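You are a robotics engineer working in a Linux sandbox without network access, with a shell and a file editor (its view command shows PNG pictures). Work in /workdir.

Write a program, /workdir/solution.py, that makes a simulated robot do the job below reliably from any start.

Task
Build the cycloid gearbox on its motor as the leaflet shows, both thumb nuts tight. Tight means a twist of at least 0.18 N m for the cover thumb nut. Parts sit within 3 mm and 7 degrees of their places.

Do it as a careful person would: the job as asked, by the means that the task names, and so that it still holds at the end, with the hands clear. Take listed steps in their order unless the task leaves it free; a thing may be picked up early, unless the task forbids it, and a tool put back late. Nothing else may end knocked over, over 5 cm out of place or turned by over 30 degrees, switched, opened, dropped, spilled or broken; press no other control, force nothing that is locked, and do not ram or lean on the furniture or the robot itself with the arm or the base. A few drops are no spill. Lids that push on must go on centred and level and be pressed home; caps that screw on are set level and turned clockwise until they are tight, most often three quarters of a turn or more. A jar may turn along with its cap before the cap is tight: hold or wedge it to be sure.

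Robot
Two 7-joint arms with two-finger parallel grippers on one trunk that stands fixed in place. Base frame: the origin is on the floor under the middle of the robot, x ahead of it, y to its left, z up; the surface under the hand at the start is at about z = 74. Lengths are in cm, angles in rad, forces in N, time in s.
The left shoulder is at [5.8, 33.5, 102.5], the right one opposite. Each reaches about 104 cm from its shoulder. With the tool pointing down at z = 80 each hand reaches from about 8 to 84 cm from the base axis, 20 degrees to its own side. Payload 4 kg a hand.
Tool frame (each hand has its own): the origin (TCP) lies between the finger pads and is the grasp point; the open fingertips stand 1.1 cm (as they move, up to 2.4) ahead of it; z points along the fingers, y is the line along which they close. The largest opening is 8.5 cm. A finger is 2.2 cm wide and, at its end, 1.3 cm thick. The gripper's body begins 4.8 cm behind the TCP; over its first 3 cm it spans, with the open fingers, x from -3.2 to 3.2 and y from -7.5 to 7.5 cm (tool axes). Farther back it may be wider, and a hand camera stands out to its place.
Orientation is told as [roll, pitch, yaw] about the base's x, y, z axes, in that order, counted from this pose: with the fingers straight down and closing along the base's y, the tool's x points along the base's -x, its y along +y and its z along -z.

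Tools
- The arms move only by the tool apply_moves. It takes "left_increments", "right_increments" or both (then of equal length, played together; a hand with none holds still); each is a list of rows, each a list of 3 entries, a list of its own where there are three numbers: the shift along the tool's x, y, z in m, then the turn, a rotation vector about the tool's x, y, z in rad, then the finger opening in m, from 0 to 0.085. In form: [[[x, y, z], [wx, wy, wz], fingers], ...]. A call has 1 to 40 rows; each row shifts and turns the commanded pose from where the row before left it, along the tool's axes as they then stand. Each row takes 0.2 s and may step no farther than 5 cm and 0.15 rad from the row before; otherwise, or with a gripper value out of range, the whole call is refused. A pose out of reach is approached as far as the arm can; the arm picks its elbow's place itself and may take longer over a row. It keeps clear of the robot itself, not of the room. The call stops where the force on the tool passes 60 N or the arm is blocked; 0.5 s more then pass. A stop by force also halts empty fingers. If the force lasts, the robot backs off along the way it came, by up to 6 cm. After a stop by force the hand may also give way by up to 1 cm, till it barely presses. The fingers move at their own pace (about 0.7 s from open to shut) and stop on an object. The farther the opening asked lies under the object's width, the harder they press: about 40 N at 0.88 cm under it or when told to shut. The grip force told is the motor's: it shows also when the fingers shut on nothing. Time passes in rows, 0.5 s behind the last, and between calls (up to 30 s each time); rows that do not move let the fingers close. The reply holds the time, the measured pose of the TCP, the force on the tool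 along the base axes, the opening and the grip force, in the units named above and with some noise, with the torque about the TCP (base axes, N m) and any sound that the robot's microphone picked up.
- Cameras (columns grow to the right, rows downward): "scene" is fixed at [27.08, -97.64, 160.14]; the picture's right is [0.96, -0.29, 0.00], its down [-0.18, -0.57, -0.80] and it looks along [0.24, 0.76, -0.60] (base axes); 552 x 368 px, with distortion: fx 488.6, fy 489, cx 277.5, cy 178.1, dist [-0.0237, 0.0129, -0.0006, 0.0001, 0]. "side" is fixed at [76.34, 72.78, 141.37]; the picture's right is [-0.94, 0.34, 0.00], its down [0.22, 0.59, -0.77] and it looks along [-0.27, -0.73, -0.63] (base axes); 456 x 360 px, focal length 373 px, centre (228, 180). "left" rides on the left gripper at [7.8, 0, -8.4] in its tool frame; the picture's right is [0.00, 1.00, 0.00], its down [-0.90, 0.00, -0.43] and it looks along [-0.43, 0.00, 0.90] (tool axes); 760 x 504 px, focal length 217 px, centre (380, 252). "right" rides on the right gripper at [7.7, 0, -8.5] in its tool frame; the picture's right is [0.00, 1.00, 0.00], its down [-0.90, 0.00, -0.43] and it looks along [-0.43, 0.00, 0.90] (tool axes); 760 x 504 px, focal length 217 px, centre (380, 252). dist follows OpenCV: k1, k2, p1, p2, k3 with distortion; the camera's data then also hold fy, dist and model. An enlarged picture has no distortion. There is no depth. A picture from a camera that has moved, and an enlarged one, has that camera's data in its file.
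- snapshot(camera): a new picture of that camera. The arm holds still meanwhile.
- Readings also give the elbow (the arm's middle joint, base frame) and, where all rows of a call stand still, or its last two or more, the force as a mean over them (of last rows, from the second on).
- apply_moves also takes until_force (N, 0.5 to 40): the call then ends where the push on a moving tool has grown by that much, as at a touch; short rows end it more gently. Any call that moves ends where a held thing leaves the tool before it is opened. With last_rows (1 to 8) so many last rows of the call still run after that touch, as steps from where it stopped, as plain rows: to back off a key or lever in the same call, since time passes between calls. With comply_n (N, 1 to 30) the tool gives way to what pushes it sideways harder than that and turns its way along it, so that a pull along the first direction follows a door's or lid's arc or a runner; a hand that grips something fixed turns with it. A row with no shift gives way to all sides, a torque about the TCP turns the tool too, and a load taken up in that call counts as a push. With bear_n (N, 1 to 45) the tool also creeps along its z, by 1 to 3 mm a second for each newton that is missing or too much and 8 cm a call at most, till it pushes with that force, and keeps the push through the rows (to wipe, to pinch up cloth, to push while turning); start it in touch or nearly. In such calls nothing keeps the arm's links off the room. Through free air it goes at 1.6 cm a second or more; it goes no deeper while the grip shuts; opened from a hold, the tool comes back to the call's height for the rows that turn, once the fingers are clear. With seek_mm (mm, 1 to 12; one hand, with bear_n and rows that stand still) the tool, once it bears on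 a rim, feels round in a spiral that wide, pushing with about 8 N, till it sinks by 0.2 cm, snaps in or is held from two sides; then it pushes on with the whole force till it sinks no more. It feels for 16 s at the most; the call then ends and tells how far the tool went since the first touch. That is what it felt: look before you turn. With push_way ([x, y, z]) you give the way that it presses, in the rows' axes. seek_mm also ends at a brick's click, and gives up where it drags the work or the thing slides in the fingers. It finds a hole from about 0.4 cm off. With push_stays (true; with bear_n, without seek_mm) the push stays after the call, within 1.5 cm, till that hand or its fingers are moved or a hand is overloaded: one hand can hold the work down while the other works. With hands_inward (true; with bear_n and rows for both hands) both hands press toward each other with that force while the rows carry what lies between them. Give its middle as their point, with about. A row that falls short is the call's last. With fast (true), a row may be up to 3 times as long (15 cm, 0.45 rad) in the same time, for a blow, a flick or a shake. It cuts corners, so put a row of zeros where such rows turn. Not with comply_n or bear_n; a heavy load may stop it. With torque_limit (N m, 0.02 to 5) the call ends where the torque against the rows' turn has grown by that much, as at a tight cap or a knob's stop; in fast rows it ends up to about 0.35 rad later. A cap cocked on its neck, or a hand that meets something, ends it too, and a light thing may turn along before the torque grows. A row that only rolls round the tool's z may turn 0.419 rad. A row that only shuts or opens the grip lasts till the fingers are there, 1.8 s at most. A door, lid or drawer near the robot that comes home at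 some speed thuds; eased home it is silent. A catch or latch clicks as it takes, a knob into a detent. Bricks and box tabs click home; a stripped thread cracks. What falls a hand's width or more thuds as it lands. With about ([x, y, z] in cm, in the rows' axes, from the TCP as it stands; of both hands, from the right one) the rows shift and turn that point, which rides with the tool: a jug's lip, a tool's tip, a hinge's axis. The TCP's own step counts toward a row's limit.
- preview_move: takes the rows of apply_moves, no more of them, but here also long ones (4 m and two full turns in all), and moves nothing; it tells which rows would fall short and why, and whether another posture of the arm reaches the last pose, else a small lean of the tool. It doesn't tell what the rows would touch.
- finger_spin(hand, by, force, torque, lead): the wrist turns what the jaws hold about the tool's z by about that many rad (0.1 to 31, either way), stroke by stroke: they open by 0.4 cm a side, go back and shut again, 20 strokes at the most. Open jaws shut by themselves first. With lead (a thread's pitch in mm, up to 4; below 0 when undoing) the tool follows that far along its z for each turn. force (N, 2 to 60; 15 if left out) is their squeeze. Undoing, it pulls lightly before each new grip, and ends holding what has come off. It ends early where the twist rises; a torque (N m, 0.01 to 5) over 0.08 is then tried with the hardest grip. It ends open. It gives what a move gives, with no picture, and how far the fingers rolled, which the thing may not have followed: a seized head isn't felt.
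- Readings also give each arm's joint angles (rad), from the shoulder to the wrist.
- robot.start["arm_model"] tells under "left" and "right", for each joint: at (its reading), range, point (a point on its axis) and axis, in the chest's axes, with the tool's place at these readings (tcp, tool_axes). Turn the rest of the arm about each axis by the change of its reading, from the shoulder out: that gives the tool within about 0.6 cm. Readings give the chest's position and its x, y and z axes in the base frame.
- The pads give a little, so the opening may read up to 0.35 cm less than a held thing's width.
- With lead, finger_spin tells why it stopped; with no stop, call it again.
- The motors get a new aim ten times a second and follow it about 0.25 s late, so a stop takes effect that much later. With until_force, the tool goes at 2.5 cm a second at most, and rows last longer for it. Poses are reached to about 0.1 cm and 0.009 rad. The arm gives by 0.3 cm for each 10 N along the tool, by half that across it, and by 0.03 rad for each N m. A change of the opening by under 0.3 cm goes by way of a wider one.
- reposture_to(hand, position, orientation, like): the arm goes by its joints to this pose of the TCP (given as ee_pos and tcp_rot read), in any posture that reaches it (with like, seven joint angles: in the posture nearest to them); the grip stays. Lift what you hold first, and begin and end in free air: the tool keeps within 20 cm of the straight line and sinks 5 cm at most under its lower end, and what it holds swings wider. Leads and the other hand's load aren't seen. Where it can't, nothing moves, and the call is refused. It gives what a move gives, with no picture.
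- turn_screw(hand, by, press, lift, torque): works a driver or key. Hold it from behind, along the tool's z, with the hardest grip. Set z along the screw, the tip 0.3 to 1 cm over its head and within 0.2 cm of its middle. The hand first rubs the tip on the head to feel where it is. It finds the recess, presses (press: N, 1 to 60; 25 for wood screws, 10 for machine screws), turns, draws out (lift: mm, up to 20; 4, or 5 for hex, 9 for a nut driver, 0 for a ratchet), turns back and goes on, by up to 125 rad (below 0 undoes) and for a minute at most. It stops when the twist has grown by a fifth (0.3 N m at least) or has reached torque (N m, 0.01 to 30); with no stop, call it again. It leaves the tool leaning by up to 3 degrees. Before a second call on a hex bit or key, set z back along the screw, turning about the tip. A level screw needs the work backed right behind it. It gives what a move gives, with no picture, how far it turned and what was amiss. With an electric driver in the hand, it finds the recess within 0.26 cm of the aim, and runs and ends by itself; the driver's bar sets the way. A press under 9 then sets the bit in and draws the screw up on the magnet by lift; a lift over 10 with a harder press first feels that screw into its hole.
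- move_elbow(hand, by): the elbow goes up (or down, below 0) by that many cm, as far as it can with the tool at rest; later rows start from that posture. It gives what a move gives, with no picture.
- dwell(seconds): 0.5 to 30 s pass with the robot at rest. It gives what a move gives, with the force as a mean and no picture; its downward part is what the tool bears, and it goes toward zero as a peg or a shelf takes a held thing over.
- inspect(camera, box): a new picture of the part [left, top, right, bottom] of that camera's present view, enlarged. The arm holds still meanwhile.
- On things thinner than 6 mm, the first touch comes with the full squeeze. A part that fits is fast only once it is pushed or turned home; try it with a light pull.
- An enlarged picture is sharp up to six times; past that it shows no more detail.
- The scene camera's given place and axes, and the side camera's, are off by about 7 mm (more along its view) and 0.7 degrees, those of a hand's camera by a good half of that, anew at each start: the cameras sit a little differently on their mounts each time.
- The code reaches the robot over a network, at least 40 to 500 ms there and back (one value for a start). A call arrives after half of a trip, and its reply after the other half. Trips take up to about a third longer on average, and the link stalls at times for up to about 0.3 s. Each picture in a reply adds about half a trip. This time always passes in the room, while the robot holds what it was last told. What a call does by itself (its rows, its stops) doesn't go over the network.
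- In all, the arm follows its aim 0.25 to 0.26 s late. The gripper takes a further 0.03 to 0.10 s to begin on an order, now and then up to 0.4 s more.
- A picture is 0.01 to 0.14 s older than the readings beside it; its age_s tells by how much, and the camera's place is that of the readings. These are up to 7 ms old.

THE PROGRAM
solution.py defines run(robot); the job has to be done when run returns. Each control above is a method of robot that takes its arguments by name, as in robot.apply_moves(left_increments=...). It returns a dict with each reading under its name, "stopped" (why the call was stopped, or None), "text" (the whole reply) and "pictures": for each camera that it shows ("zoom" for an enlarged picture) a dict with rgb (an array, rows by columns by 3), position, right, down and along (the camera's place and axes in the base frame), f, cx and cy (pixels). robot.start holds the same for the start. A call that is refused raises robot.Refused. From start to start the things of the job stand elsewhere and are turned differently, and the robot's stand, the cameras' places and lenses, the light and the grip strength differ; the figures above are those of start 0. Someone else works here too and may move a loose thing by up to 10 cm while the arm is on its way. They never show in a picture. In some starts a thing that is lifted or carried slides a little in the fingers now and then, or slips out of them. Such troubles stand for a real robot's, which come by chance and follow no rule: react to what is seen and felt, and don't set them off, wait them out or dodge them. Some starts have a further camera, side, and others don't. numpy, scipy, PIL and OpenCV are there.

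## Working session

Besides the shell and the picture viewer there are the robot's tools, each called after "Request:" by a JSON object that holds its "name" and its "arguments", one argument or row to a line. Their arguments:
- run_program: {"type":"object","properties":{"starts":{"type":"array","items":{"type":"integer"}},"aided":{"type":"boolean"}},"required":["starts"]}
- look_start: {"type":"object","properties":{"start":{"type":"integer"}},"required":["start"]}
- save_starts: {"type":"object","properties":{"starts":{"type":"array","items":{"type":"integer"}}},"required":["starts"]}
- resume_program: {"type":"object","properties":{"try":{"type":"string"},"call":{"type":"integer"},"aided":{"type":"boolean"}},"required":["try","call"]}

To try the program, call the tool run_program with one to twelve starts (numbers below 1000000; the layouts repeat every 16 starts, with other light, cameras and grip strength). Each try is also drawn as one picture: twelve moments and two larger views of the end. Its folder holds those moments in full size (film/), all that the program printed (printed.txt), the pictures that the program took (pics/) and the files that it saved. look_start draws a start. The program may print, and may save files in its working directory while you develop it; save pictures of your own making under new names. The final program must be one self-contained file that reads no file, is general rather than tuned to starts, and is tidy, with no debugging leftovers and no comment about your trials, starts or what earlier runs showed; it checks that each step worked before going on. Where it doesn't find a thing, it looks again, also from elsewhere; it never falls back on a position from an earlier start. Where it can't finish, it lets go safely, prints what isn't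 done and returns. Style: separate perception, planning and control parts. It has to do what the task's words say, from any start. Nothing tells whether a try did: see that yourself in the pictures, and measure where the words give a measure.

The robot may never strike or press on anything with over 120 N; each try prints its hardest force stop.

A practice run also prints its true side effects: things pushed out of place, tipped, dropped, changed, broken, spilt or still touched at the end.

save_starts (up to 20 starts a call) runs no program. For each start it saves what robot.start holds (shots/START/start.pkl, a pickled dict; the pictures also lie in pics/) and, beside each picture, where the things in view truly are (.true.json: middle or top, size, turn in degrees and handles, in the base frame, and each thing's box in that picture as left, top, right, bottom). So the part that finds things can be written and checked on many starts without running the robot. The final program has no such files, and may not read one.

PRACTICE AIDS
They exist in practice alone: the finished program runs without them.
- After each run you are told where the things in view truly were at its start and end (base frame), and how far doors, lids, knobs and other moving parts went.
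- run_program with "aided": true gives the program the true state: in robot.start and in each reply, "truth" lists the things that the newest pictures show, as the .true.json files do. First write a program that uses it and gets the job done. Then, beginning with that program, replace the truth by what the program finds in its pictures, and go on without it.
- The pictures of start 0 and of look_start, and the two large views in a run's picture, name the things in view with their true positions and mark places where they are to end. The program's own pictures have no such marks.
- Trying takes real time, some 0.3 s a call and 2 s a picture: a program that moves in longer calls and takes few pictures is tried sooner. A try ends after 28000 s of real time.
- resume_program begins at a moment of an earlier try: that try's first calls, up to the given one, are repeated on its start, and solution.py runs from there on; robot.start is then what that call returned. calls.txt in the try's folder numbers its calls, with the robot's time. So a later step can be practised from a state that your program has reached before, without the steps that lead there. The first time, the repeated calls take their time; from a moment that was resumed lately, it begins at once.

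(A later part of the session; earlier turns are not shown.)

```bash
cd /workdir && ls && wc -l src/*.py && cat mk.sh && cat src/f_plan.py
```

```text
__pycache__
an1.py
an2.py
an3.py
an4.py
an5.py
an6.py
benches.pkl
cal0.npy
cal1.npy
dbg.py
dev.py
e1.py
e2.py
e3.py
e4.py
e5.py
e6.py
e7.py
ed.py
fitdim.py
geo.py
holds.py
lg.sh
lib0.py
mk.sh
mos.py
pics
probe.py
probe_drop.py
probe_lat.py
probe_map.py
probe_nut.py
probe_play.py
runs
shots
show.py
show2.py
solution.py
src
src_027
src_028
src_029
start0
t1.py
t10.py
t11.py
t12.py
t13.py
t14.py
t15.py
t16.py
t17.py
t18.py
t19.py
t2.py
t20.py
t21.py
t22.py
t23.py
t24.py
t25.py
t26.py
t27.py
t28.py
t29.py
t3.py
t30.py
t31.py
t32.py
t33.py
t34.py
t35.py
t36.py
t4.py
t5.py
t6.py
t7.py
t8.py
t9.py
v
    94 src/a_geometry.py
   252 src/b_shapes.py
   336 src/c_vision.py
   298 src/d_survey.py
    87 src/e_reach.py
   344 src/f_plan.py
   177 src/g_control.py
   429 src/h_job.py
  2017 total
#!/bin/bash
cat src/[a-h]_*.py dbg.py ${1:-probe.py} > solution.py; python3 -m py_compile solution.py && python3 -m pyflakes solution.py 2>/dev/null | head
@functools.lru_cache(64)
def gripper_points(opening):
    """Points on the faces of the gripper that can meet something below it, in the tool's frame."""
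    half, tip = opening / 2, finger_tip(opening)
    boxes = [(-1.1, 1.1, half, half + 0.7, tip, 0.6, 0.25), (-1.1, 1.1, half, half + 1.3, tip - 0.6, 3.1, 0.3),
             (-2.0, 2.0, half, half + 3.2, tip - 3.7, 2.0, 0.7), (-1.5, 1.5, 3.0, 7.6, -3.3, 5.7, 0.7),
             (-3.2, 3.2, 0.0, 4.0, -4.8, 5.0, 0.7), (-5.7, -3.0, 0.0, 2.5, -8.3, 3.7, 0.7),
             (4.0, 9.9, 0.0, 2.0, -8.0, 3.5, 0.7), (-4.7, 7.6, 0.0, 4.7, -14.0, 8.0, 2.0)]
    points = []
    for x0, x1, y0, y1, front, depth, spacing in boxes:
        xs, ys = (np.linspace(a, b, int(np.ceil((b - a) / spacing)) + 1) for a, b in ((x0, x1), (y0, y1)))
        points += [(x, y, front) for x in xs for y in ys if spacing > 0.5 or x in (x0, x1) or y in (y0, y1)]
        points += [(x, y, front - depth * part) for x in (x0, x1) for y in (y0, y1) for part in (0.25, 0.5, 0.75, 1)]
    return np.vstack([points, np.array(points) * [1, -1, 1]])


class Room:
    """The things that a hand must keep clear of, as upright blocks with rounded corners."""

    def __init__(self, bench, without=None):
        self.bench, blocks = bench, []
        if bench.housing is not None:
            blocks.append((*bench.housing[:2, 3], yaw_of(bench.housing), 8.6, 6.1, 0, bench.table + BOARD_TOP))
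        if bench.rack is not None:
            blocks.append((*bench.rack[:2, 3], yaw_of(bench.rack), 8.6, 4.6, 0, bench.table + RACK_TOP))
        for thing in bench.things(without):
            for x, radius, low, high in thing.kind.body:
                ends = carry(thing.frame, [[x, 0, low], [x, 0, high]])
                run = (ends[1] - ends[0])[:2] / 2
                top = ends[:, 2].max() + radius * np.sin(lean_of(thing.frame))
                blocks.append((*ends[:, :2].mean(0), np.arctan2(run[1], run[0]), norm(run), 0, radius, top))
        self.blocks = np.reshape(blocks, (-1, 7))

    def gaps(self, points):
        """How far each point is from the nearest block."""
        low, high = points.reshape(-1, 3).min(0), points.reshape(-1, 3).max(0)
        gaps = np.full(points.shape[:-1], 8.0)
        for x, y, yaw, length, width, radius, top in self.blocks:
            if norm(np.maximum(np.maximum(low[:2] - [x, y], [x, y] - high[:2]), 0)) < length + width + radius + 8:
                local = np.abs((points[..., :2] - [x, y]) @ turn(yaw * UP)[:2, :2]) - [length, width]
                beside = norm(np.maximum(local, 0)) + np.minimum(local.max(-1), 0) - radius
                above = points[..., 2] - top
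                gaps = np.minimum(gaps, np.where((beside > 0) & (above > 0), np.hypot(beside, above),
                                                 np.maximum(beside, above)))
        return gaps

    def clearance(self, tools, points):
        """The least gap that `points` of the tool's frame keep, for each of `tools`."""
        world = np.array([carry(tool, points) for tool in tools])
        clutter, height = self.bench.lookup(self.bench.clutter, world), world[..., 2] - self.bench.table
        over = np.where((clutter > 0.5) | (height < 0.12), (height - clutter) / CLUTTER_SLOPE, 8.0)
        return np.minimum(self.gaps(world), over).min(1)

    def could_hold(self, kind, cores):
        """For each row of points: whether the core of a part could lie there, on the bench and in no other thing."""
        free = cores[..., 2] > self.bench.table + 0.15
        free &= self.bench.lookup(self.bench.margin, cores) > 1.2
        if KIT.count(kind) > 1:
            free &= self.gaps(cores) > 0
        return free.all(1)

    def rests_near(self, kind, frame):
        """The poses near `frame` in which a part rests flat on the bench, the board, the rack or the plate."""
        middle, axis = carry(frame, kind.height / 2 * UP), frame[:3, 2]
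        leans = {0.0, *kind.rests[1:], np.pi * (kind.most_lean > 3)}
        holes = [RACK_FLOOR, PLATE_HEIGHT - ROLLER_DEPTH] * (kind is ROLLER and lean_of(frame) < 0.01)
        floors = self.bench.table + np.array([0, BOARD_TOP, RACK_TOP, PLATE_HEIGHT, *holes])
        for lean, floor in itertools.product(leans, floors):
            flat = pose(rotation=turn((lean - lean_of(frame)) * unit(np.cross(UP, axis)))) @ frame
            height = floor + carry(kind.resting(lean), kind.height / 2 * UP)[2]
            borne = floor == floors[0] or self.gaps(np.array([[*middle[:2], floor]]))[0] < 0.3
            if borne and abs(lean - lean_of(frame)) < 0.3 and abs(height - middle[2]) < 0.6:
                yield shifted(flat, (*middle[:2], height) - carry(flat, kind.height / 2 * UP))

    def bumped_at(self, tool):
        """Whether a hand has met something unforeseen in about this pose."""
        return any(distance(tool, bump) < 2.0 and norm(turn_vector(tool[:3, :3] @ bump[:3, :3].T)) < 0.6
                   for bump in self.bench.bumps)


def route(hand, room, goal, points):
    """Way points to `goal`: up, across and down, no higher than it takes to clear everything."""
    def lifted(tool, level):
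        rise = level - carry(tool, points)[:, 2].min()
        return hand.reach.drawn_in(raised(tool, rise)) if rise > 0.01 else tool

    def keeps(start, end, gap):
        yaw = hand.reach.middle_yaw(start) + hand.reach.roll(start)
        return room.clearance([start] + hand.reach.between(start, end, yaw, 1.5)[0], points).min() > gap

    leaving, arriving = np.minimum(room.clearance([hand.aim, goal], points), 0.5) - 0.15
    for level in room.bench.table + np.r_[2.5, 4.5, 7.0, np.arange(9.1, 15.2), 17.0, 22.0]:
        up, over = lifted(hand.aim, level), lifted(goal, level)
        if keeps(up, over, 1.2) and keeps(hand.aim, up, leaving) and keeps(over, goal, arriving):
            return [up, up] * (up is not hand.aim) + [over, over] * (over is not goal) + [goal]
    return None


@functools.lru_cache(None)
def top_holds(kind, tilt):
    """Poses of the tool in the part's frame, with the fingers swung by `tilt` about the line of their closing.

    A disc is taken between a lobe and the valley opposite; everything else is round where it is held."""
    holds = []
    for yaw in np.pi / 2 + (np.arange(14) * TAU / 14 if kind in DISCS else np.arange(36) * TAU / 36):
        tool = tool_pose((0, 0, 0), yaw, tilt_toward(heading(yaw), tilt))
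        toward_low_corner = -0.5 * np.clip(tilt / 0.3, -1, 1)
        point = (kind.tip + (1.1 - abs(toward_low_corner)) * abs(np.sin(tilt))) * UP
        if kind in DISCS:
            lobe = np.cos(7 * (yaw + np.pi / 2)) * (1 if kind is ORANGE_DISC else -1)
            point = point + 0.15 * lobe * heading(yaw + np.pi / 2)
        holds.append(shifted(tool, point - carry(tool, (-toward_low_corner, 0, finger_tip(kind.width)))))
    return holds


def side_hold(kind, swing, leans):
    """The deepest grip with the fingers swung by `swing` from the part's axis toward its +x, such that
    the fingertips stay off the bench while the part rests at each of `leans`; None if there is none."""
    _, _, low, high = min(kind.body, key=lambda cylinder: abs(2 * cylinder[1] - kind.width))
    rotation, tip = turn((0, swing, 0)) @ FINGERS_DOWN, finger_tip(kind.width)
    x, back, height = (grid.ravel() for grid in np.meshgrid(np.arange(-19, 20) * 0.05, np.arange(2, 17) * 0.05,
                                                            np.linspace(low + 0.15, high - 0.15, 15)))
    places = height[:, None] * UP - np.stack([x, 0 * x, tip - back], 1) @ rotation.T
    corners = places[:, None] + np.array([(-1.1, 0, tip), (1.1, 0, tip)]) @ rotation.T
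    gaps = np.min([carry(kind.resting(lean), corners)[..., 2] for lean in leans] + [corners[..., 2] - low], (0, 2))
    depth = np.minimum(np.minimum(1.1 - np.abs(x), back), 0.5)
    merit = np.where(gaps > 0.19, depth - 0.03 * np.abs(height - (low + high) / 2), -np.inf)
    return pose(places[merit.argmax()], rotation) if np.isfinite(merit.max()) else None


def open_for(kind):
    return kind.width + 1.2


def release_for(kind):
    return kind.width + 0.5


def merits(hand, room, tools, opening, least, rise):
    """How good each of `tools` is to come down to from `rise` above; minus infinity where it can't be done."""
    result = np.full(len(tools), -np.inf)
    usable = [k for k, tool in enumerate(tools)
              if hand.reach.allows(tool) and hand.reach.allows(raised(tool, rise)) and not room.bumped_at(tool)]
    if usable:
        gaps = room.clearance([tools[k] for k in usable], gripper_points(opening))
        rolls = np.abs([hand.reach.roll(tools[k]) for k in usable])
        result[usable] = np.where(gaps > least, np.sqrt(np.clip(gaps, 0, 1.5)) - 0.02 * rolls ** 2, -np.inf)
    return result


TILTS = np.arange(7) * 0.1
Step = collections.namedtuple("Step", "kind seat lead_in drop", defaults=[0.0])
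Plan = collections.namedtuple("Plan", "merit hand thing grasp spot frame", defaults=[None, None])
STEPS = [Step(YELLOW_CAM, upright((ECCENTRICITY, 0, 0)), 3.0),
         Step(ORANGE_DISC, upright((ECCENTRICITY, 0, 0.15), np.pi), 1.05),
         Step(GREEN_CAM, upright((-ECCENTRICITY, 0, 1.2)), 1.8),
         Step(BLUE_DISC, upright((-ECCENTRICITY, 0, 1.35), np.pi), 1.05),
         *[Step(ROLLER, upright(seat), 3.35) for seat in ring(ROLLER_RING, 8) - ROLLER_DEPTH * UP],
         Step(FLANGE, upright((0, 0, 0.4), np.pi), 1.95),
         Step(BEARING, upright((0, 0, 3.5)), 2.7, 0.45),
         Step(COVER, upright((0, 0, POST_TOP)), 1.6),
         *[Step(NUT, upright((x, 0, POST_TOP + 0.7)), 0.9) for x in (POST_OFFSET, -POST_OFFSET)]]


def seats(step, housing):
    """All poses that the step's part may end in."""
    period = step.kind.period or TAU / 48
    return [housing @ step.seat @ upright((0, 0, 0), yaw) for yaw in np.arange(0, TAU - 1e-6, period)]


def best_seat(hand, room, step, hold):
    """The merit and the pose of the seat that suits `hold`, the tool's pose in the part's frame."""
    options = seats(step, room.bench.housing)
    values = merits(hand, room, [seat @ hold for seat in options], release_for(step.kind), 0.0, step.lead_in + 3)
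    return values.max(), options[values.argmax()]


def grasps(thing, tilt):
    return [thing.frame @ hold for sign in ((1, -1) if tilt else (1,)) for hold in top_holds(thing.kind, sign * tilt)]


def seating_tilt(hand, room, step):
    """The least tilt of the fingers with which the hand can put the step's part in."""
    seated = Thing(step.kind, room.bench.housing @ step.seat)
    for tilt in TILTS[:1 if step.kind is NUT else 4]:
        if np.isfinite(merits(hand, room, grasps(seated, tilt), release_for(step.kind), 0.0, step.lead_in + 3).max()):
            return tilt
    return np.inf


def direct_plans(hand, room, thing, step, tilt):
    """Ways to take `thing` and to put it in with the same grip."""
    tools, plans, seatings = grasps(thing, tilt), [], {}
    for number, merit in enumerate(merits(hand, room, tools, open_for(thing.kind), 0.15, 4.0)):
        if np.isfinite(merit):
            alike = number if thing.kind.period else number // len(top_holds(thing.kind, 0.0))
            if alike not in seatings:
                seatings[alike] = best_seat(hand, room, step, inverse(thing.frame) @ tools[number])[0]
            plans.append(Plan(merit + seatings[alike] - 1.5 * tilt, hand, thing, tools[number]))
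    return [plan for plan in plans if np.isfinite(plan.merit)]


def free_spots(room, kind, fitters, origin):
    """Places on the bare wood where one of `fitters` can take a part from straight above; best first."""
    bench = room.bench
    spots = np.dstack([Bench.GRID, np.full(bench.margin.shape, bench.table)])[::3, ::3].reshape(-1, 3)
    space = np.minimum(bench.margin[::3, ::3].ravel() - 1.0, 12)
    span = np.min([norm((spots - hand.reach.shoulder)[:, :2]) for hand in fitters], 0)
    keep = (space > kind.radius + 2) & (span < ARM_SPAN - 4)
    if not keep.any():
        return []
    spots, space = spots[keep], space[keep]
    gaps = np.min([room.gaps(spots + offset) for offset in ring(kind.radius, 12)], 0)
    merit = np.minimum(np.minimum(gaps, space - kind.radius), 4.0) - 0.05 * norm(spots - origin)
    return [spots[k] for k in np.argsort(-merit) if gaps[k] > 1.5]


def best_spot(hand, room, kind, hold, spots, lean=0.0):
    """The first of `spots` where the hand can set down a part that it has by `hold`, as a pose.

    A part that is laid on its side must also lie so that the hand can stand it up from there."""
    rest = kind.resting(lean)
    tools = [rest @ hold] + [tool_pose((1.0, 0, 2.5), 0.0, (0, 0.9, 0))] * (lean > 1)
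    for spot in spots[:300:3]:
        if norm((spot - hand.reach.shoulder)[:2]) < ARM_SPAN + WRIST_TO_TCP * norm(tools[0][:2, 2]):
            frames = [upright(spot, yaw) for yaw in np.arange(24) * TAU / 24]
            values = sum(merits(hand, room, [frame @ tool for frame in frames], open_for(kind), 0.8, 4.0)
                         for tool in tools)
            if np.isfinite(values.max()):
                return frames[values.argmax()] @ rest
    return None


def relay_plans(hand, room, thing, spots):
    """Ways to bring `thing` to one of `spots`, with the fingers tilted no more than it takes."""
    plans = []
    for tilt in TILTS:
        tools = grasps(thing, tilt)
        values = merits(hand, room, tools, open_for(thing.kind), 0.1, 4.0)
        if np.isfinite(values.max()):
            tool = tools[values.argmax()]
            spot = best_spot(hand, room, thing.kind, inverse(thing.frame) @ tool, spots)
            if spot is not None:
                plans.append(Plan(values.max() - 1.5 * tilt, hand, thing, tool, spot))
        if len(plans) > 1:
            break
    return plans


def side_frames(thing):
    """The frames that a toppled part may be given, each with its y level and its axis leaning toward +x."""
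    kind, axis = thing.kind, thing.frame[:3, 2]
    ends = [(thing.frame[:3, 3], axis)] + [(carry(thing.frame, kind.height * UP), -axis)] * (kind is ROLLER)
    for foot, axis in ends:
        lean = np.arccos(np.clip(axis[2], -1, 1))
        for yaw in np.arange(12) * TAU / 12 if lean > 3.0 else [np.arctan2(axis[1], axis[0])]:
            yield lean, pose(foot, turn(yaw * UP) @ turn((0, lean, 0)))


def righting_plans(hand, room, thing, spots, rest):
    """Ways to take a toppled part from the side and to set it down at the lean `rest`."""
    kind, options = thing.kind, []
    for (lean, frame), tilt in itertools.product(side_frames(thing), np.arange(-10, 11) * 0.1):
        effort = tilt ** 2 + (tilt - lean + rest) ** 2
        hold = side_hold(kind, tilt - lean, (lean, rest)) if abs(tilt - lean + rest) < 1.05 else None
        if hold is not None:
            slides = (0.0, -1.2, 1.2) if kind is ROLLER and rest > 1 else (0.0,)
            holds = [raised(hold, slide) @ upright((0, 0, 0), flip) for slide in slides for flip in (0, np.pi)]
            values = merits(hand, room, [frame @ hold for hold in holds], open_for(kind), 0.1, 4.0)
            options += [(value - effort, frame, hold) for value, hold in zip(values, holds) if np.isfinite(value)]
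    for merit, frame, hold in sorted(options, key=lambda option: -option[0])[:8]:
        spot = best_spot(hand, room, kind, hold, spots, rest)
        if spot is not None:
            return [Plan(merit, hand, thing, frame @ hold, spot, frame)]
    return []


def make_plan(hands, bench, thing, step, near=None):
    """The best way to get `thing` in, or else nearer; without a step, to move it to a free spot.

    A way that the hand `near` is ready for is preferred."""
    def worth(plan):
        if plan.hand is not near:
            return plan.merit - 0.5 * (near is not None)
        return plan.merit - 0.5 * min(norm(turn_vector(plan.grasp[:3, :3] @ near.aim[:3, :3].T)), 0.5)

    room = Room(bench, thing)
    needs = {hand: seating_tilt(hand, room, step) if step else 0.0 for hand in hands}
    most = TILTS[3] if thing.kind is ROLLER else min(*needs.values(), TILTS[3])
    fitters = [hand for hand in hands if needs[hand] <= most]
    plans = []
    for tilt in TILTS[TILTS <= most] if step and bench.floor_of(thing) else ():
        plans = plans or [plan for hand in fitters if needs[hand] <= tilt
                          for plan in direct_plans(hand, room, thing, step, tilt)]
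    if fitters and not plans:
        spots = free_spots(room, thing.kind, fitters, thing.frame[:3, 3])
        if lean_of(thing.frame) < 0.9:
            plans = [plan for hand in hands for plan in relay_plans(hand, room, thing, spots)]
        for rest in thing.kind.rests if lean_of(thing.frame) > 0.4 else ():
            plans = plans or [plan for hand in hands for plan in righting_plans(hand, room, thing, spots, rest)]
    return max(plans, key=worth, default=None)


class HoleFinder:
    """Works out where a hole lies from the places and heights at which a part has stopped on its rim.

    Places are offsets from the seat; `vague` is the level direction in which the first aim is least sure."""

    GRID = np.dstack(np.meshgrid(*2 * [np.arange(-0.45, 0.451, 0.01)]))

    def __init__(self, middle, vague):
        self.places = self.GRID + middle[:2]
        along, across = np.moveaxis(self.GRID @ turn(np.arctan2(vague[1], vague[0]) * UP)[:2, :2], -1, 0)
        self.prior = (1 + (along / 0.1) ** 2 + (across / 0.07) ** 2) ** -2.0
        self.stops = []

    def note(self, stop, force):
        """A lead-in pushes the part toward the hole."""
        self.stops.append(stop)
        push = np.clip(norm(force[:2]) - 1.3, 0, 1.2)
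        self.prior *= np.exp(0.7 * push * np.tanh((self.places - stop[:2]) @ unit(force[:2]) / 0.04))

    def next_aim(self):
        belief = self.prior.copy()
        lowest = min((stop[2] for stop in self.stops), default=0)
        stepped = any(stop[2] > lowest + 0.09 for stop in self.stops)
        for stop in self.stops:
            away = norm(self.places - stop[:2])
            on_top = stop[2] > lowest + 0.09
            belief *= 1 - 0.8 * np.exp(-(away / (0.1 if on_top else 0.045)) ** 4)
            if stepped and not on_top:
                belief *= 0.15 + np.exp(-(away / 0.17) ** 4)
        belief = cv2.GaussianBlur(belief, (0, 0), 3.0)
        return np.append(self.places[np.unravel_index(belief.argmax(), belief.shape)], 0.0)


def ordered_steps(hands, bench):
    """The leaflet's steps, with the rollers that are hardest to reach from the rack's side first."""
    shoulder = min((hand.reach.shoulder for hand in hands), key=lambda point: norm(point - bench.rack[:3, 3]))
    rollers = iter(sorted((step for step in STEPS if step.kind is ROLLER),
                          key=lambda step: -norm((bench.housing @ step.seat)[:3, 3] - shoulder)))
    return [next(rollers) if step.kind is ROLLER else step for step in STEPS]
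```

```bash
cd /workdir && cat src/h_job.py
```

```text
# ======================================================================================
# The job
# ======================================================================================

ELBOW_UP = [-0.5, 0.05, -0.3, 1.7, 0.0, 1.4, 0.3]
SURVEY = {"right": [(58, -34), (80, -34), (80, 0), (58, 0)], "left": [(58, 34), (80, 34)]}
CALIBRATION = [(0.0, 0.0, (3, 0, 18)), (1.2, 0.35, (0, 5, 12)), (2.3, 0.0, (0, 0, 10)), (1.8, -0.3, (8, -6, 15)),
               (0.0, 0.0, (0, 0, 10)), (-1.2, -0.35, (0, -5, 12)), (-1.8, 0.3, (8, 6, 19)), (-2.3, 0.0, (0, 0, 10))]
THREE_SIDES = [(3, 8, 13), (13, 0, 13), (3, -8, 13)]
HOVER = 4.0
NUT_TORQUE = 0.3


def rest_pose(hand):
    return tool_pose((36, 42 * hand.reach.sign, TABLE_HEIGHT + 34), np.pi)


def around(kind, border):
    """Points that enclose a part, in its frame."""
    return np.vstack([ring(kind.radius + border, 12) + z * UP for z in (0, kind.height)])


class Job:
    def __init__(self, robot):
        self.hands = [Hand(robot, side) for side in SIDES]
        self.bench = Bench()
        self.active = None
        self.last_seen = {}

    # Getting about and looking

    def go(self, hand, goal, grip=None):
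        """Takes a hand to `goal` over everything on the bench, once the other hand is out of the way."""
        if self.active not in (hand, None):
            self.go(self.active, rest_pose(self.active))
        self.active = hand
        self.adopt(hand)
        points = hand.points(hand.opening if grip is None else grip)
        way = route(hand, Room(self.bench, hand.held), goal, points)
        if way is None:
            raise Trouble(f"no free way for the {hand.side} hand")
        hand.move(*way, grip=grip)

    def adopt(self, hand):
        """Each arm has the housing a little elsewhere in its own readings."""
        if hand.housing is not None:
            self.bench.housing, self.bench.table = hand.housing, hand.housing[2, 3] - PLATE_HEIGHT

    def hand_for(self, place):
        return min(self.hands, key=lambda hand: norm(hand.reach.shoulder[:2] - place[:2]) - 12 * (hand is self.active))

    def face(self, hand, point, spot, rolls=(0.0, 0.8, -0.8, 1.6, -1.6), lean=(0, 0, 0)):
        """Brings `point` to `spot` of the tool's frame, if there is a pose for that with room around it."""
        room = Room(self.bench)
        for tool in hand.reach.vantages(point, spot, rolls, lean):
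            if room.clearance([tool], gripper_points(8.5))[0] > 0.6:
                self.go(hand, tool, 8.5)
                return True
        return False

    def wide_views(self, hand, places):
        tops = [TopView(hand.picture((380, 140), 1.8), self.bench.table) for place in places
                if self.face(hand, np.array([*place[:2], self.bench.table]), (5, 0, 33), (0.0,))]
        if tops and hand.wood_tone is None:
            hand.wood_tone = np.median([top.wood_tone for top in tops], 0)
        return tops

    def begin(self):
        """Finds the things on the bench and calibrates both cameras on the housing."""
        for hand in self.hands:
            hand.call("reposture_to", position=rest_pose(hand)[:3, 3].tolist(), orientation=[0.0, 0.0, np.pi],
                      like=ELBOW_UP)
        for shift in ((0, 0), (-6, 11), (4, -11)):
            if self.bench.missing():
                self.bench.take_in([view for hand in self.hands
                                    for view in self.wide_views(hand, np.add(SURVEY[hand.side], shift))])
                log('missing', self.bench.missing())  # DBG
        if self.bench.housing is None or self.bench.rack is None:
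            raise Trouble("not found: " + ", ".join(self.bench.missing()))
        if self.bench.housing[1, 0] > 0:
            self.bench.housing = self.bench.housing @ upright((0, 0, 0), np.pi)
        for hand in self.hands[::-1]:
            if not (self.calibrate(hand, 0.0) or self.calibrate(hand, 0.3)):
                raise Trouble(f"the {hand.side} camera could not be calibrated")

    def calibrate(self, hand, twist):
        """Finds how the hand's camera sits on its mount, and the housing as this arm reads it."""
        middle = self.bench.housing[:3, 3]
        views = [hand.look(middle + ring(5.0, 12)) for roll, lean, spot in CALIBRATION
                 if self.face(hand, middle, spot, (roll + twist,), lean * heading(hand.reach.bearing(middle)))]
        mount, housing, miss = calibrate(views, housing_shape(), self.bench.housing)
        log('calib', hand.side, len(views), mount, housing[:3, 3], yaw_of(housing), miss)  # DBG
        if miss < 1.5:
            hand.mount, hand.housing = mount, housing
            self.adopt(hand)
        return miss < 1.5

    def examine(self, hand, thing):
        """Measures a standing thing from close by."""
        kind, frame = thing.kind, upright((*thing.frame[:2, 3], self.bench.floor_of(thing)))
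        view = hand.look(carry(frame, around(kind, 1.3)))
        score, frame = fit_standing(view, kind, frame, 1.5, hand.opening)
        log('examine', view.n, kind.name, f'{score:.2f}', frame[:3, 3], np.degrees(yaw_of(frame)).round(1))  # DBG
        if score < 0.55:
            raise Lost(thing, "is not where it was")
        hub_up = kind is NUT and edge_score(view, NUT_HUB, frame, hand.opening) > 0.2
        thing.frame = frame @ kind.resting(np.pi) if hub_up else frame

    def pin_down(self, kind, middle):
        """Looks from three sides for a part that lies any way up near `middle`; gives the score and the pose."""
        hand, radius = self.hand_for(middle), 3.3 + 0.2 * kind.radius
        area = middle + ring(radius + max(kind.radius, kind.height / 2) + 1, 12)
        views = [hand.look(area) for spot in THREE_SIDES if self.face(hand, middle, spot)]
        if len(views) < 2:
            return 0.0, None
        score, frame = locate(views, hand.wood_tone, kind, middle, radius, Room(self.bench))
        dbg_locate(self, views, kind, middle, radius, score, frame, hand.wood_tone)  # DBG
        return score, frame

    def likely_places(self, kind, place):
        """Where to look for a part that was last seen at `place`; the likeliest first."""
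        def nearest_first(points):
            return sorted(points, key=lambda point: norm(point[:2] - place[:2]))

        def strays(spot):
            tops = self.wide_views(self.hand_for(spot), [spot])
            self.bench.take_in(tops, but=kind)
            dbg_wide(self, tops, kind)  # DBG
            return nearest_first(point for top in tops for point in self.bench.strays(top, kind))

        yield from strays(place)
        yield np.array([*place[:2], self.bench.table + 2.3])
        hiding = nearest_first(self.bench.hiding_places())
        yield from (point for point in hiding if norm(point[:2] - place[:2]) < 10)
        for spot in nearest_first(np.vstack(list(SURVEY.values()))):
            yield from strays(spot)
        yield from hiding

    def look_for(self, kind):
        """Searches till a part shows plainly, or else takes the best that it has seen."""
        tried, best = [], (0.42, None)
        for middle in self.likely_places(kind, self.last_seen.get(kind, self.bench.housing[:3, 3])):
            if all(norm(middle - other) > 2.0 for other in tried):
                tried.append(middle)
                best = max(best, self.pin_down(kind, middle), key=lambda fit: fit[0])
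                if best[0] > 0.56:
                    break
        if best[1] is None:
            raise Unfinished(f"the {kind.name} is nowhere to be seen")
        self.bench.loose.append(Thing(kind, best[1]))

    # Taking and setting down

    def approach(self, thing, step):
        """Brings a hand over a thing, and measures it from there if it stands; gives the plan for it."""
        near = None
        for _ in range(5):
            plan = make_plan(self.hands, self.bench, thing, step, near)
            if plan is None and step and self.bench.neighbour_of(thing):
                return self.approach(self.bench.neighbour_of(thing), None)
            if plan is None:
                raise Lost(thing, "cannot be taken as it lies")
            hand, hover = plan.hand, raised(plan.grasp, HOVER)
            log('plan', hand.side, plan.grasp[:3, 3], np.round(tool_angles(plan.grasp)[0], 2), tool_angles(plan.grasp)[1], None if plan.spot is None else (plan.spot[:2, 3], round(lean_of(plan.spot), 2)))  # DBG
            shift, angle = hand.error(hover)
            if near is hand and shift < 1.5 and angle < 0.3:
                return plan
            self.go(hand, hover, open_for(thing.kind))
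            if not self.bench.floor_of(thing):
                return plan
            self.examine(hand, thing)
            near = hand
        raise Lost(thing, "keeps changing its place")

    def take(self, thing, step):
        """Picks a thing up, or what is in the way of that; gives the plan that it followed."""
        plan = self.approach(thing, step)
        hand, thing, kind, hover = plan.hand, plan.thing, plan.thing.kind, raised(plan.grasp, HOVER)
        hand.move(hover, pace=1.0)
        if not hand.lower(plan.grasp, 6):
            hand.trim(plan.grasp)
        elif hand.error(plan.grasp)[0] > 0.25:
            self.bench.bumps.append(plan.grasp)
            raise Lost(thing, "could not be reached: the fingers met something")
        hand.set_grip(max(0, kind.width - 1.3))
        log('grip', hand.opening, hand.reply[hand.side + '_grip_force'], hand.force, hand.tool[:3, 3] - plan.grasp[:3, 3])  # DBG
        if not hand.grips(kind):
            raise Lost(thing, "did not come between the fingers")
        hand.held, hand.hold = thing, inverse(thing.frame if plan.frame is None else plan.frame) @ hand.tool
        hand.move(hover, pace=1.5)
        return plan

    def check_hold(self, hand):
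        """Measures how the part sits in the fingers."""
        kind, frame = hand.held.kind, hand.part
        view = hand.look(carry(frame, around(kind, 0.6)))
        score, found = fit_in_hand(view, kind, frame, hand.opening)
        d = lambda f: np.r_[hand.tool[:3, :3].T @ (f[:3, 3] - frame[:3, 3]), hand.tool[:3, :3].T @ turn_vector(f[:3, :3] @ frame[:3, :3].T)]  # DBG
        log('hold', view.n, f'{score:.2f}', d(found), hand.opening, 'abs', carry(inverse(hand.tool), found[:3, 3]))  # DBG
        dbg_held(hand, found)  # DBG
        slide = (found - frame)[:3, 3] @ hand.tool[:3, 0]
        if score < 0.45 or abs(slide) > 0.3 or lean_of(inverse(frame) @ found) > 0.045:
            raise Trouble(f"the {kind.name} has slid in the fingers")
        hand.hold = inverse(found) @ hand.tool

    def let_go(self, hand, opening):
        hand.held = None
        hand.set_grip(opening)

    def lift(self, hand):
        hand.move(hand.reach.drawn_in(raised(hand.aim, HOVER)), pace=1.5)

    def set_down(self, hand, spot):
        thing, goal = hand.held, spot @ hand.hold
        self.go(hand, raised(goal, 2.0))
        touched = hand.lower(raised(goal, -0.9), 2, 0.25)
        log('down', touched, hand.part[:3, 3] - spot[:3, 3], hand.force)  # DBG
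        if hand.tool[2, 3] - goal[2, 3] > 1.1:
            self.bench.bumps.append(goal)
            raise Trouble(f"something is in the way of the {thing.kind.name}")
        thing.frame = upright((*hand.part[:2, 3], self.bench.table), yaw_of(spot)) if lean_of(spot) < 1 else spot
        self.let_go(hand, open_for(thing.kind))
        self.lift(hand)
        if lean_of(spot) > 1:
            raise Lost(thing, "may have rolled")

    def put_aside(self, hand):
        """Sets what the hand holds down on a free spot."""
        room, kind = Room(self.bench, hand.held), hand.held.kind
        spots = free_spots(room, kind, [hand], hand.part[:3, 3])
        for lean in (0.0, *kind.rests):
            spot = best_spot(hand, room, kind, hand.hold, spots, lean)
            if spot is not None:
                return self.set_down(hand, spot)
        raise Unfinished(f"no place to set the {kind.name} down")

    # Putting in

    def line_up(self, hand, step):
        """Brings the part over its place; gives the pose of its seat."""
        for _ in range(2 if step.kind is FLANGE else 1):
            merit, seat = best_seat(hand, Room(self.bench, hand.held), step, hand.hold)
            if not np.isfinite(merit):
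                raise Trouble(f"no room for the fingers with the {step.kind.name}")
            self.go(hand, raised(seat, step.lead_in + 1.5) @ hand.hold)
            self.check_hold(hand)
        return seat

    def feed(self, hand, seat, level, middle):
        """Taps the part down, a little elsewhere each time, till it has gone in."""
        kind, finder = hand.held.kind, HoleFinder(middle, hand.tool[:3, 0])
        force = 8 if kind in CAMS else 3
        for _ in range(20):
            aim = shifted(seat, finder.next_aim()) @ hand.hold
            touched = hand.tap(aim, level + 0.3, 0 if kind is BEARING else -0.3, force)
            stop = hand.part[:3, 3] - seat[:3, 3]
            log('  tap', (aim @ inverse(hand.hold))[:2, 3] - seat[:2, 3], stop, touched, hand.force, turn_vector(hand.part[:3, :3] @ seat[:3, :3].T))  # DBG
            if stop[2] < 0.15:
                return
            if stop[2] < level - 0.4:
                finder, level = HoleFinder(stop, hand.tool[:3, 0]), stop[2]
                force = force if kind is ROLLER else 8
            finder.note(stop, hand.force)
            level = max(stop[2] for stop in finder.stops)
        raise Trouble(f"the {kind.name} does not go in")

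    def feed_roller(self, hand, seat, level):
        """Lowers a roller well clear of the discs, since a push on them turns the cams, and then finds its hole."""
        outward = unit((seat - self.bench.housing)[:3, 3] * [1, 1, 0])
        beside = shifted(seat, 0.25 * outward) @ hand.hold
        hand.move(raised(beside, level + 0.5), pace=0.7)
        if not hand.lower(raised(beside, ROLLER_DEPTH + 0.45), 3, 0.35):
            level = ROLLER_DEPTH
            hand.settle(raised(shifted(beside, -0.1 * outward), level + 0.4))
        self.feed(hand, seat, level, 0.04 * outward)

    def start_nut(self, hand, seat, level):
        """Sets a nut on its stud, till a light pull no longer lifts it."""
        finder = HoleFinder(np.zeros(3), hand.tool[:3, 0])
        for _ in range(20):
            hand.tap(shifted(seat, finder.next_aim()) @ hand.hold, level + 0.35, 0.0)
            finder.note(hand.part[:3, 3] - seat[:3, 3], hand.force)
            level = max(stop[2] for stop in finder.stops)
            log('  tap', finder.stops[-1], hand.force)  # DBG
            if hand.lower(raised(hand.aim, 0.45), 4, 0.15):
                hand.held = None
                return
        raise Trouble("the thumb nut does not take the thread")

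    def tighten(self, hand, seat):
        """Runs a nut down its stud; it is tight once the twist has been reached twice running, at the cover."""
        grasp, height, tight = seat @ hand.hold, 0.55, 0
        for _ in range(9):
            reply = hand.call("finger_spin", by=0.3 * TAU if tight else 2.5 * TAU, force=15, torque=NUT_TORQUE, lead=1.0)
            hand.grip = hand.opening
            log('  spin', hand.part[:3, 3] - seat[:3, 3], reply['stopped'], reply['text'].split('fingers rolled')[1][:24].split())  # DBG
            height = max(0.0, height - 0.1 * reply["fingers rolled"] / TAU)
            tight = tight + 1 if "torque asked for" in (reply["stopped"] or "") else 0
            if tight == 2 and height < 0.25:
                return
            hand.move(shifted(hand.aim, seat[:3, 3] + (height + (grasp - seat)[2, 3]) * UP - hand.aim[:3, 3]))
        raise Unfinished("a thumb nut does not come tight")

    def put_in(self, hand, step):
        """Puts what the hand holds into the gearbox; gives the pose of its seat."""
        thing, seat, middle = hand.held, self.line_up(hand, step), np.zeros(3)
        if thing.kind in (*DISCS, BEARING):
            middle = (self.bench.housing @ self.bench.fitted[-1].frame - seat)[:3, 3] * [1, 1, 0]
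        if thing.kind is ROLLER:
            self.feed_roller(hand, seat, step.lead_in)
        else:
            hand.settle(raised(shifted(seat, middle), step.lead_in + 0.5) @ hand.hold)
            if thing.kind is NUT:
                self.start_nut(hand, seat, step.lead_in)
            else:
                self.feed(hand, seat, step.lead_in, middle)
        self.bench.loose.remove(thing)
        thing.frame = raised(inverse(self.bench.housing) @ seat, -step.drop)
        self.bench.fitted.append(thing)
        return seat

    def sits_well(self, hand, thing):
        """Measures where a part of the gearbox sits; tells whether that is its place."""
        housing, kind = self.bench.housing, thing.kind
        view = hand.look(carry(housing @ thing.frame, around(kind, 0.3 * kind.radius)))
        screens = [(HOUSING.shape, housing)] + [(other.kind.shape, housing @ other.frame)
                                                for other in self.bench.fitted if other is not thing]
        score, frame = fit_standing(view, kind, housing @ thing.frame, 0.5, hand.opening, screens)
        frame = inverse(housing) @ frame
        log('fitted', view.n, kind.name, f'{score:.2f}', frame[:3, 3], np.degrees(wrap(yaw_of(frame) - np.pi * (kind in DISCS), kind.period or TAU)).round(1))  # DBG
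        twist = wrap(yaw_of(frame) - yaw_of(thing.frame), kind.period) if kind.period else 0.0
        well = score > 0.38 and distance(frame, thing.frame) < 0.28 and abs(twist) < 0.1
        if well:
            thing.frame = frame
        return well

    def confirm(self, hand, thing):
        """Looks at the part just fitted, from above too where the hand's own place does not do."""
        if thing.kind not in CAMS + DISCS and self.sits_well(hand, thing):
            return True
        point = carry(self.bench.housing @ thing.frame, thing.kind.shape.middle)
        return any(self.face(hand, point, spot) and self.sits_well(hand, thing) for spot in ((7.8, 0, 9), (3, 2, 9)))

    # The steps

    def recover(self, trouble):
        """Gets the hand free and empty, and strikes what is lost from the bench."""
        hand = self.active
        log('TROUBLE', trouble, hand.tool[:3, 3], hand.opening)  # DBG
        if isinstance(trouble, Lost) and trouble.thing in self.bench.loose:
            self.bench.loose.remove(trouble.thing)
            self.last_seen[trouble.thing.kind] = carry(trouble.thing.frame, trouble.thing.kind.shape.middle)
            hand.set_grip(open_for(trouble.thing.kind))
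        self.lift(hand)
        if hand.held:
            self.put_aside(hand)

    def fit(self, step):
        """Gets a part into the gearbox, by way of the bench where it must; gives the hand and the seat."""
        trouble, snags = None, collections.Counter()
        for _ in range(14):
            try:
                if trouble:
                    self.recover(trouble)
                    trouble = None
                while step.kind.name in self.bench.missing():
                    self.look_for(step.kind)
                place = self.bench.housing @ step.seat
                thing = min((thing for thing in self.bench.loose if thing.kind is step.kind),
                            key=lambda thing: (bool(self.bench.floor_of(thing)), distance(thing.frame, place)))
                plan = self.take(thing, step)
                if plan.spot is None:
                    return plan.hand, self.put_in(plan.hand, step)
                self.set_down(plan.hand, plan.spot)
            except Trouble as new_trouble:
                trouble = new_trouble
                snags[str(trouble)] += 1
                if snags[str(trouble)] > 3:
                    break
        raise Unfinished(f"the {step.kind.name} could not be fitted: {trouble}")

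    def do(self, step):
        """Fits the step's part and makes sure of it."""
        for _ in range(3):
            hand, seat = self.fit(step)
            thing = self.bench.fitted[-1]
            if step.kind is NUT:
                self.tighten(hand, seat)
                return self.lift(hand)
            self.let_go(hand, release_for(step.kind))
            self.lift(hand)
            if self.confirm(hand, thing):
                if step.kind in DISCS: self.sits_well(hand, self.bench.fitted[-2])  # DBG
                return None
            self.bench.fitted.remove(thing)
            self.last_seen[step.kind] = seat[:3, 3]
        raise Unfinished(f"the {step.kind.name} does not sit in its place")

    def withdraw(self):
        """Sets down what is still held, and takes the hand clear."""
        hand = self.active
        for _ in range(3 if hand else 0):
            try:
                if hand.held:
                    self.lift(hand)
                    self.put_aside(hand)
                return self.go(hand, rest_pose(hand))
            except (Trouble, Unfinished) as trouble:
                print(trouble)
        return None


def run(robot):
    job, steps, done = Job(robot), STEPS, 0
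    try:
        job.begin()
        steps = ordered_steps(job.hands, job.bench)
        for step in steps:
            log('== step', done, round(_time.time() - _T0))  # DBG
            job.do(step)
            done += 1
        log('DONE', round(_time.time() - _T0))  # DBG
        print("The gearbox is built and both thumb nuts are tight.")
    except (Trouble, Unfinished) as trouble:
        log('GAVE UP', trouble)  # DBG
        print(f"Stopped: {trouble}. Not fitted: {', '.join(step.kind.name for step in steps[done:])}.")
    job.withdraw()
```

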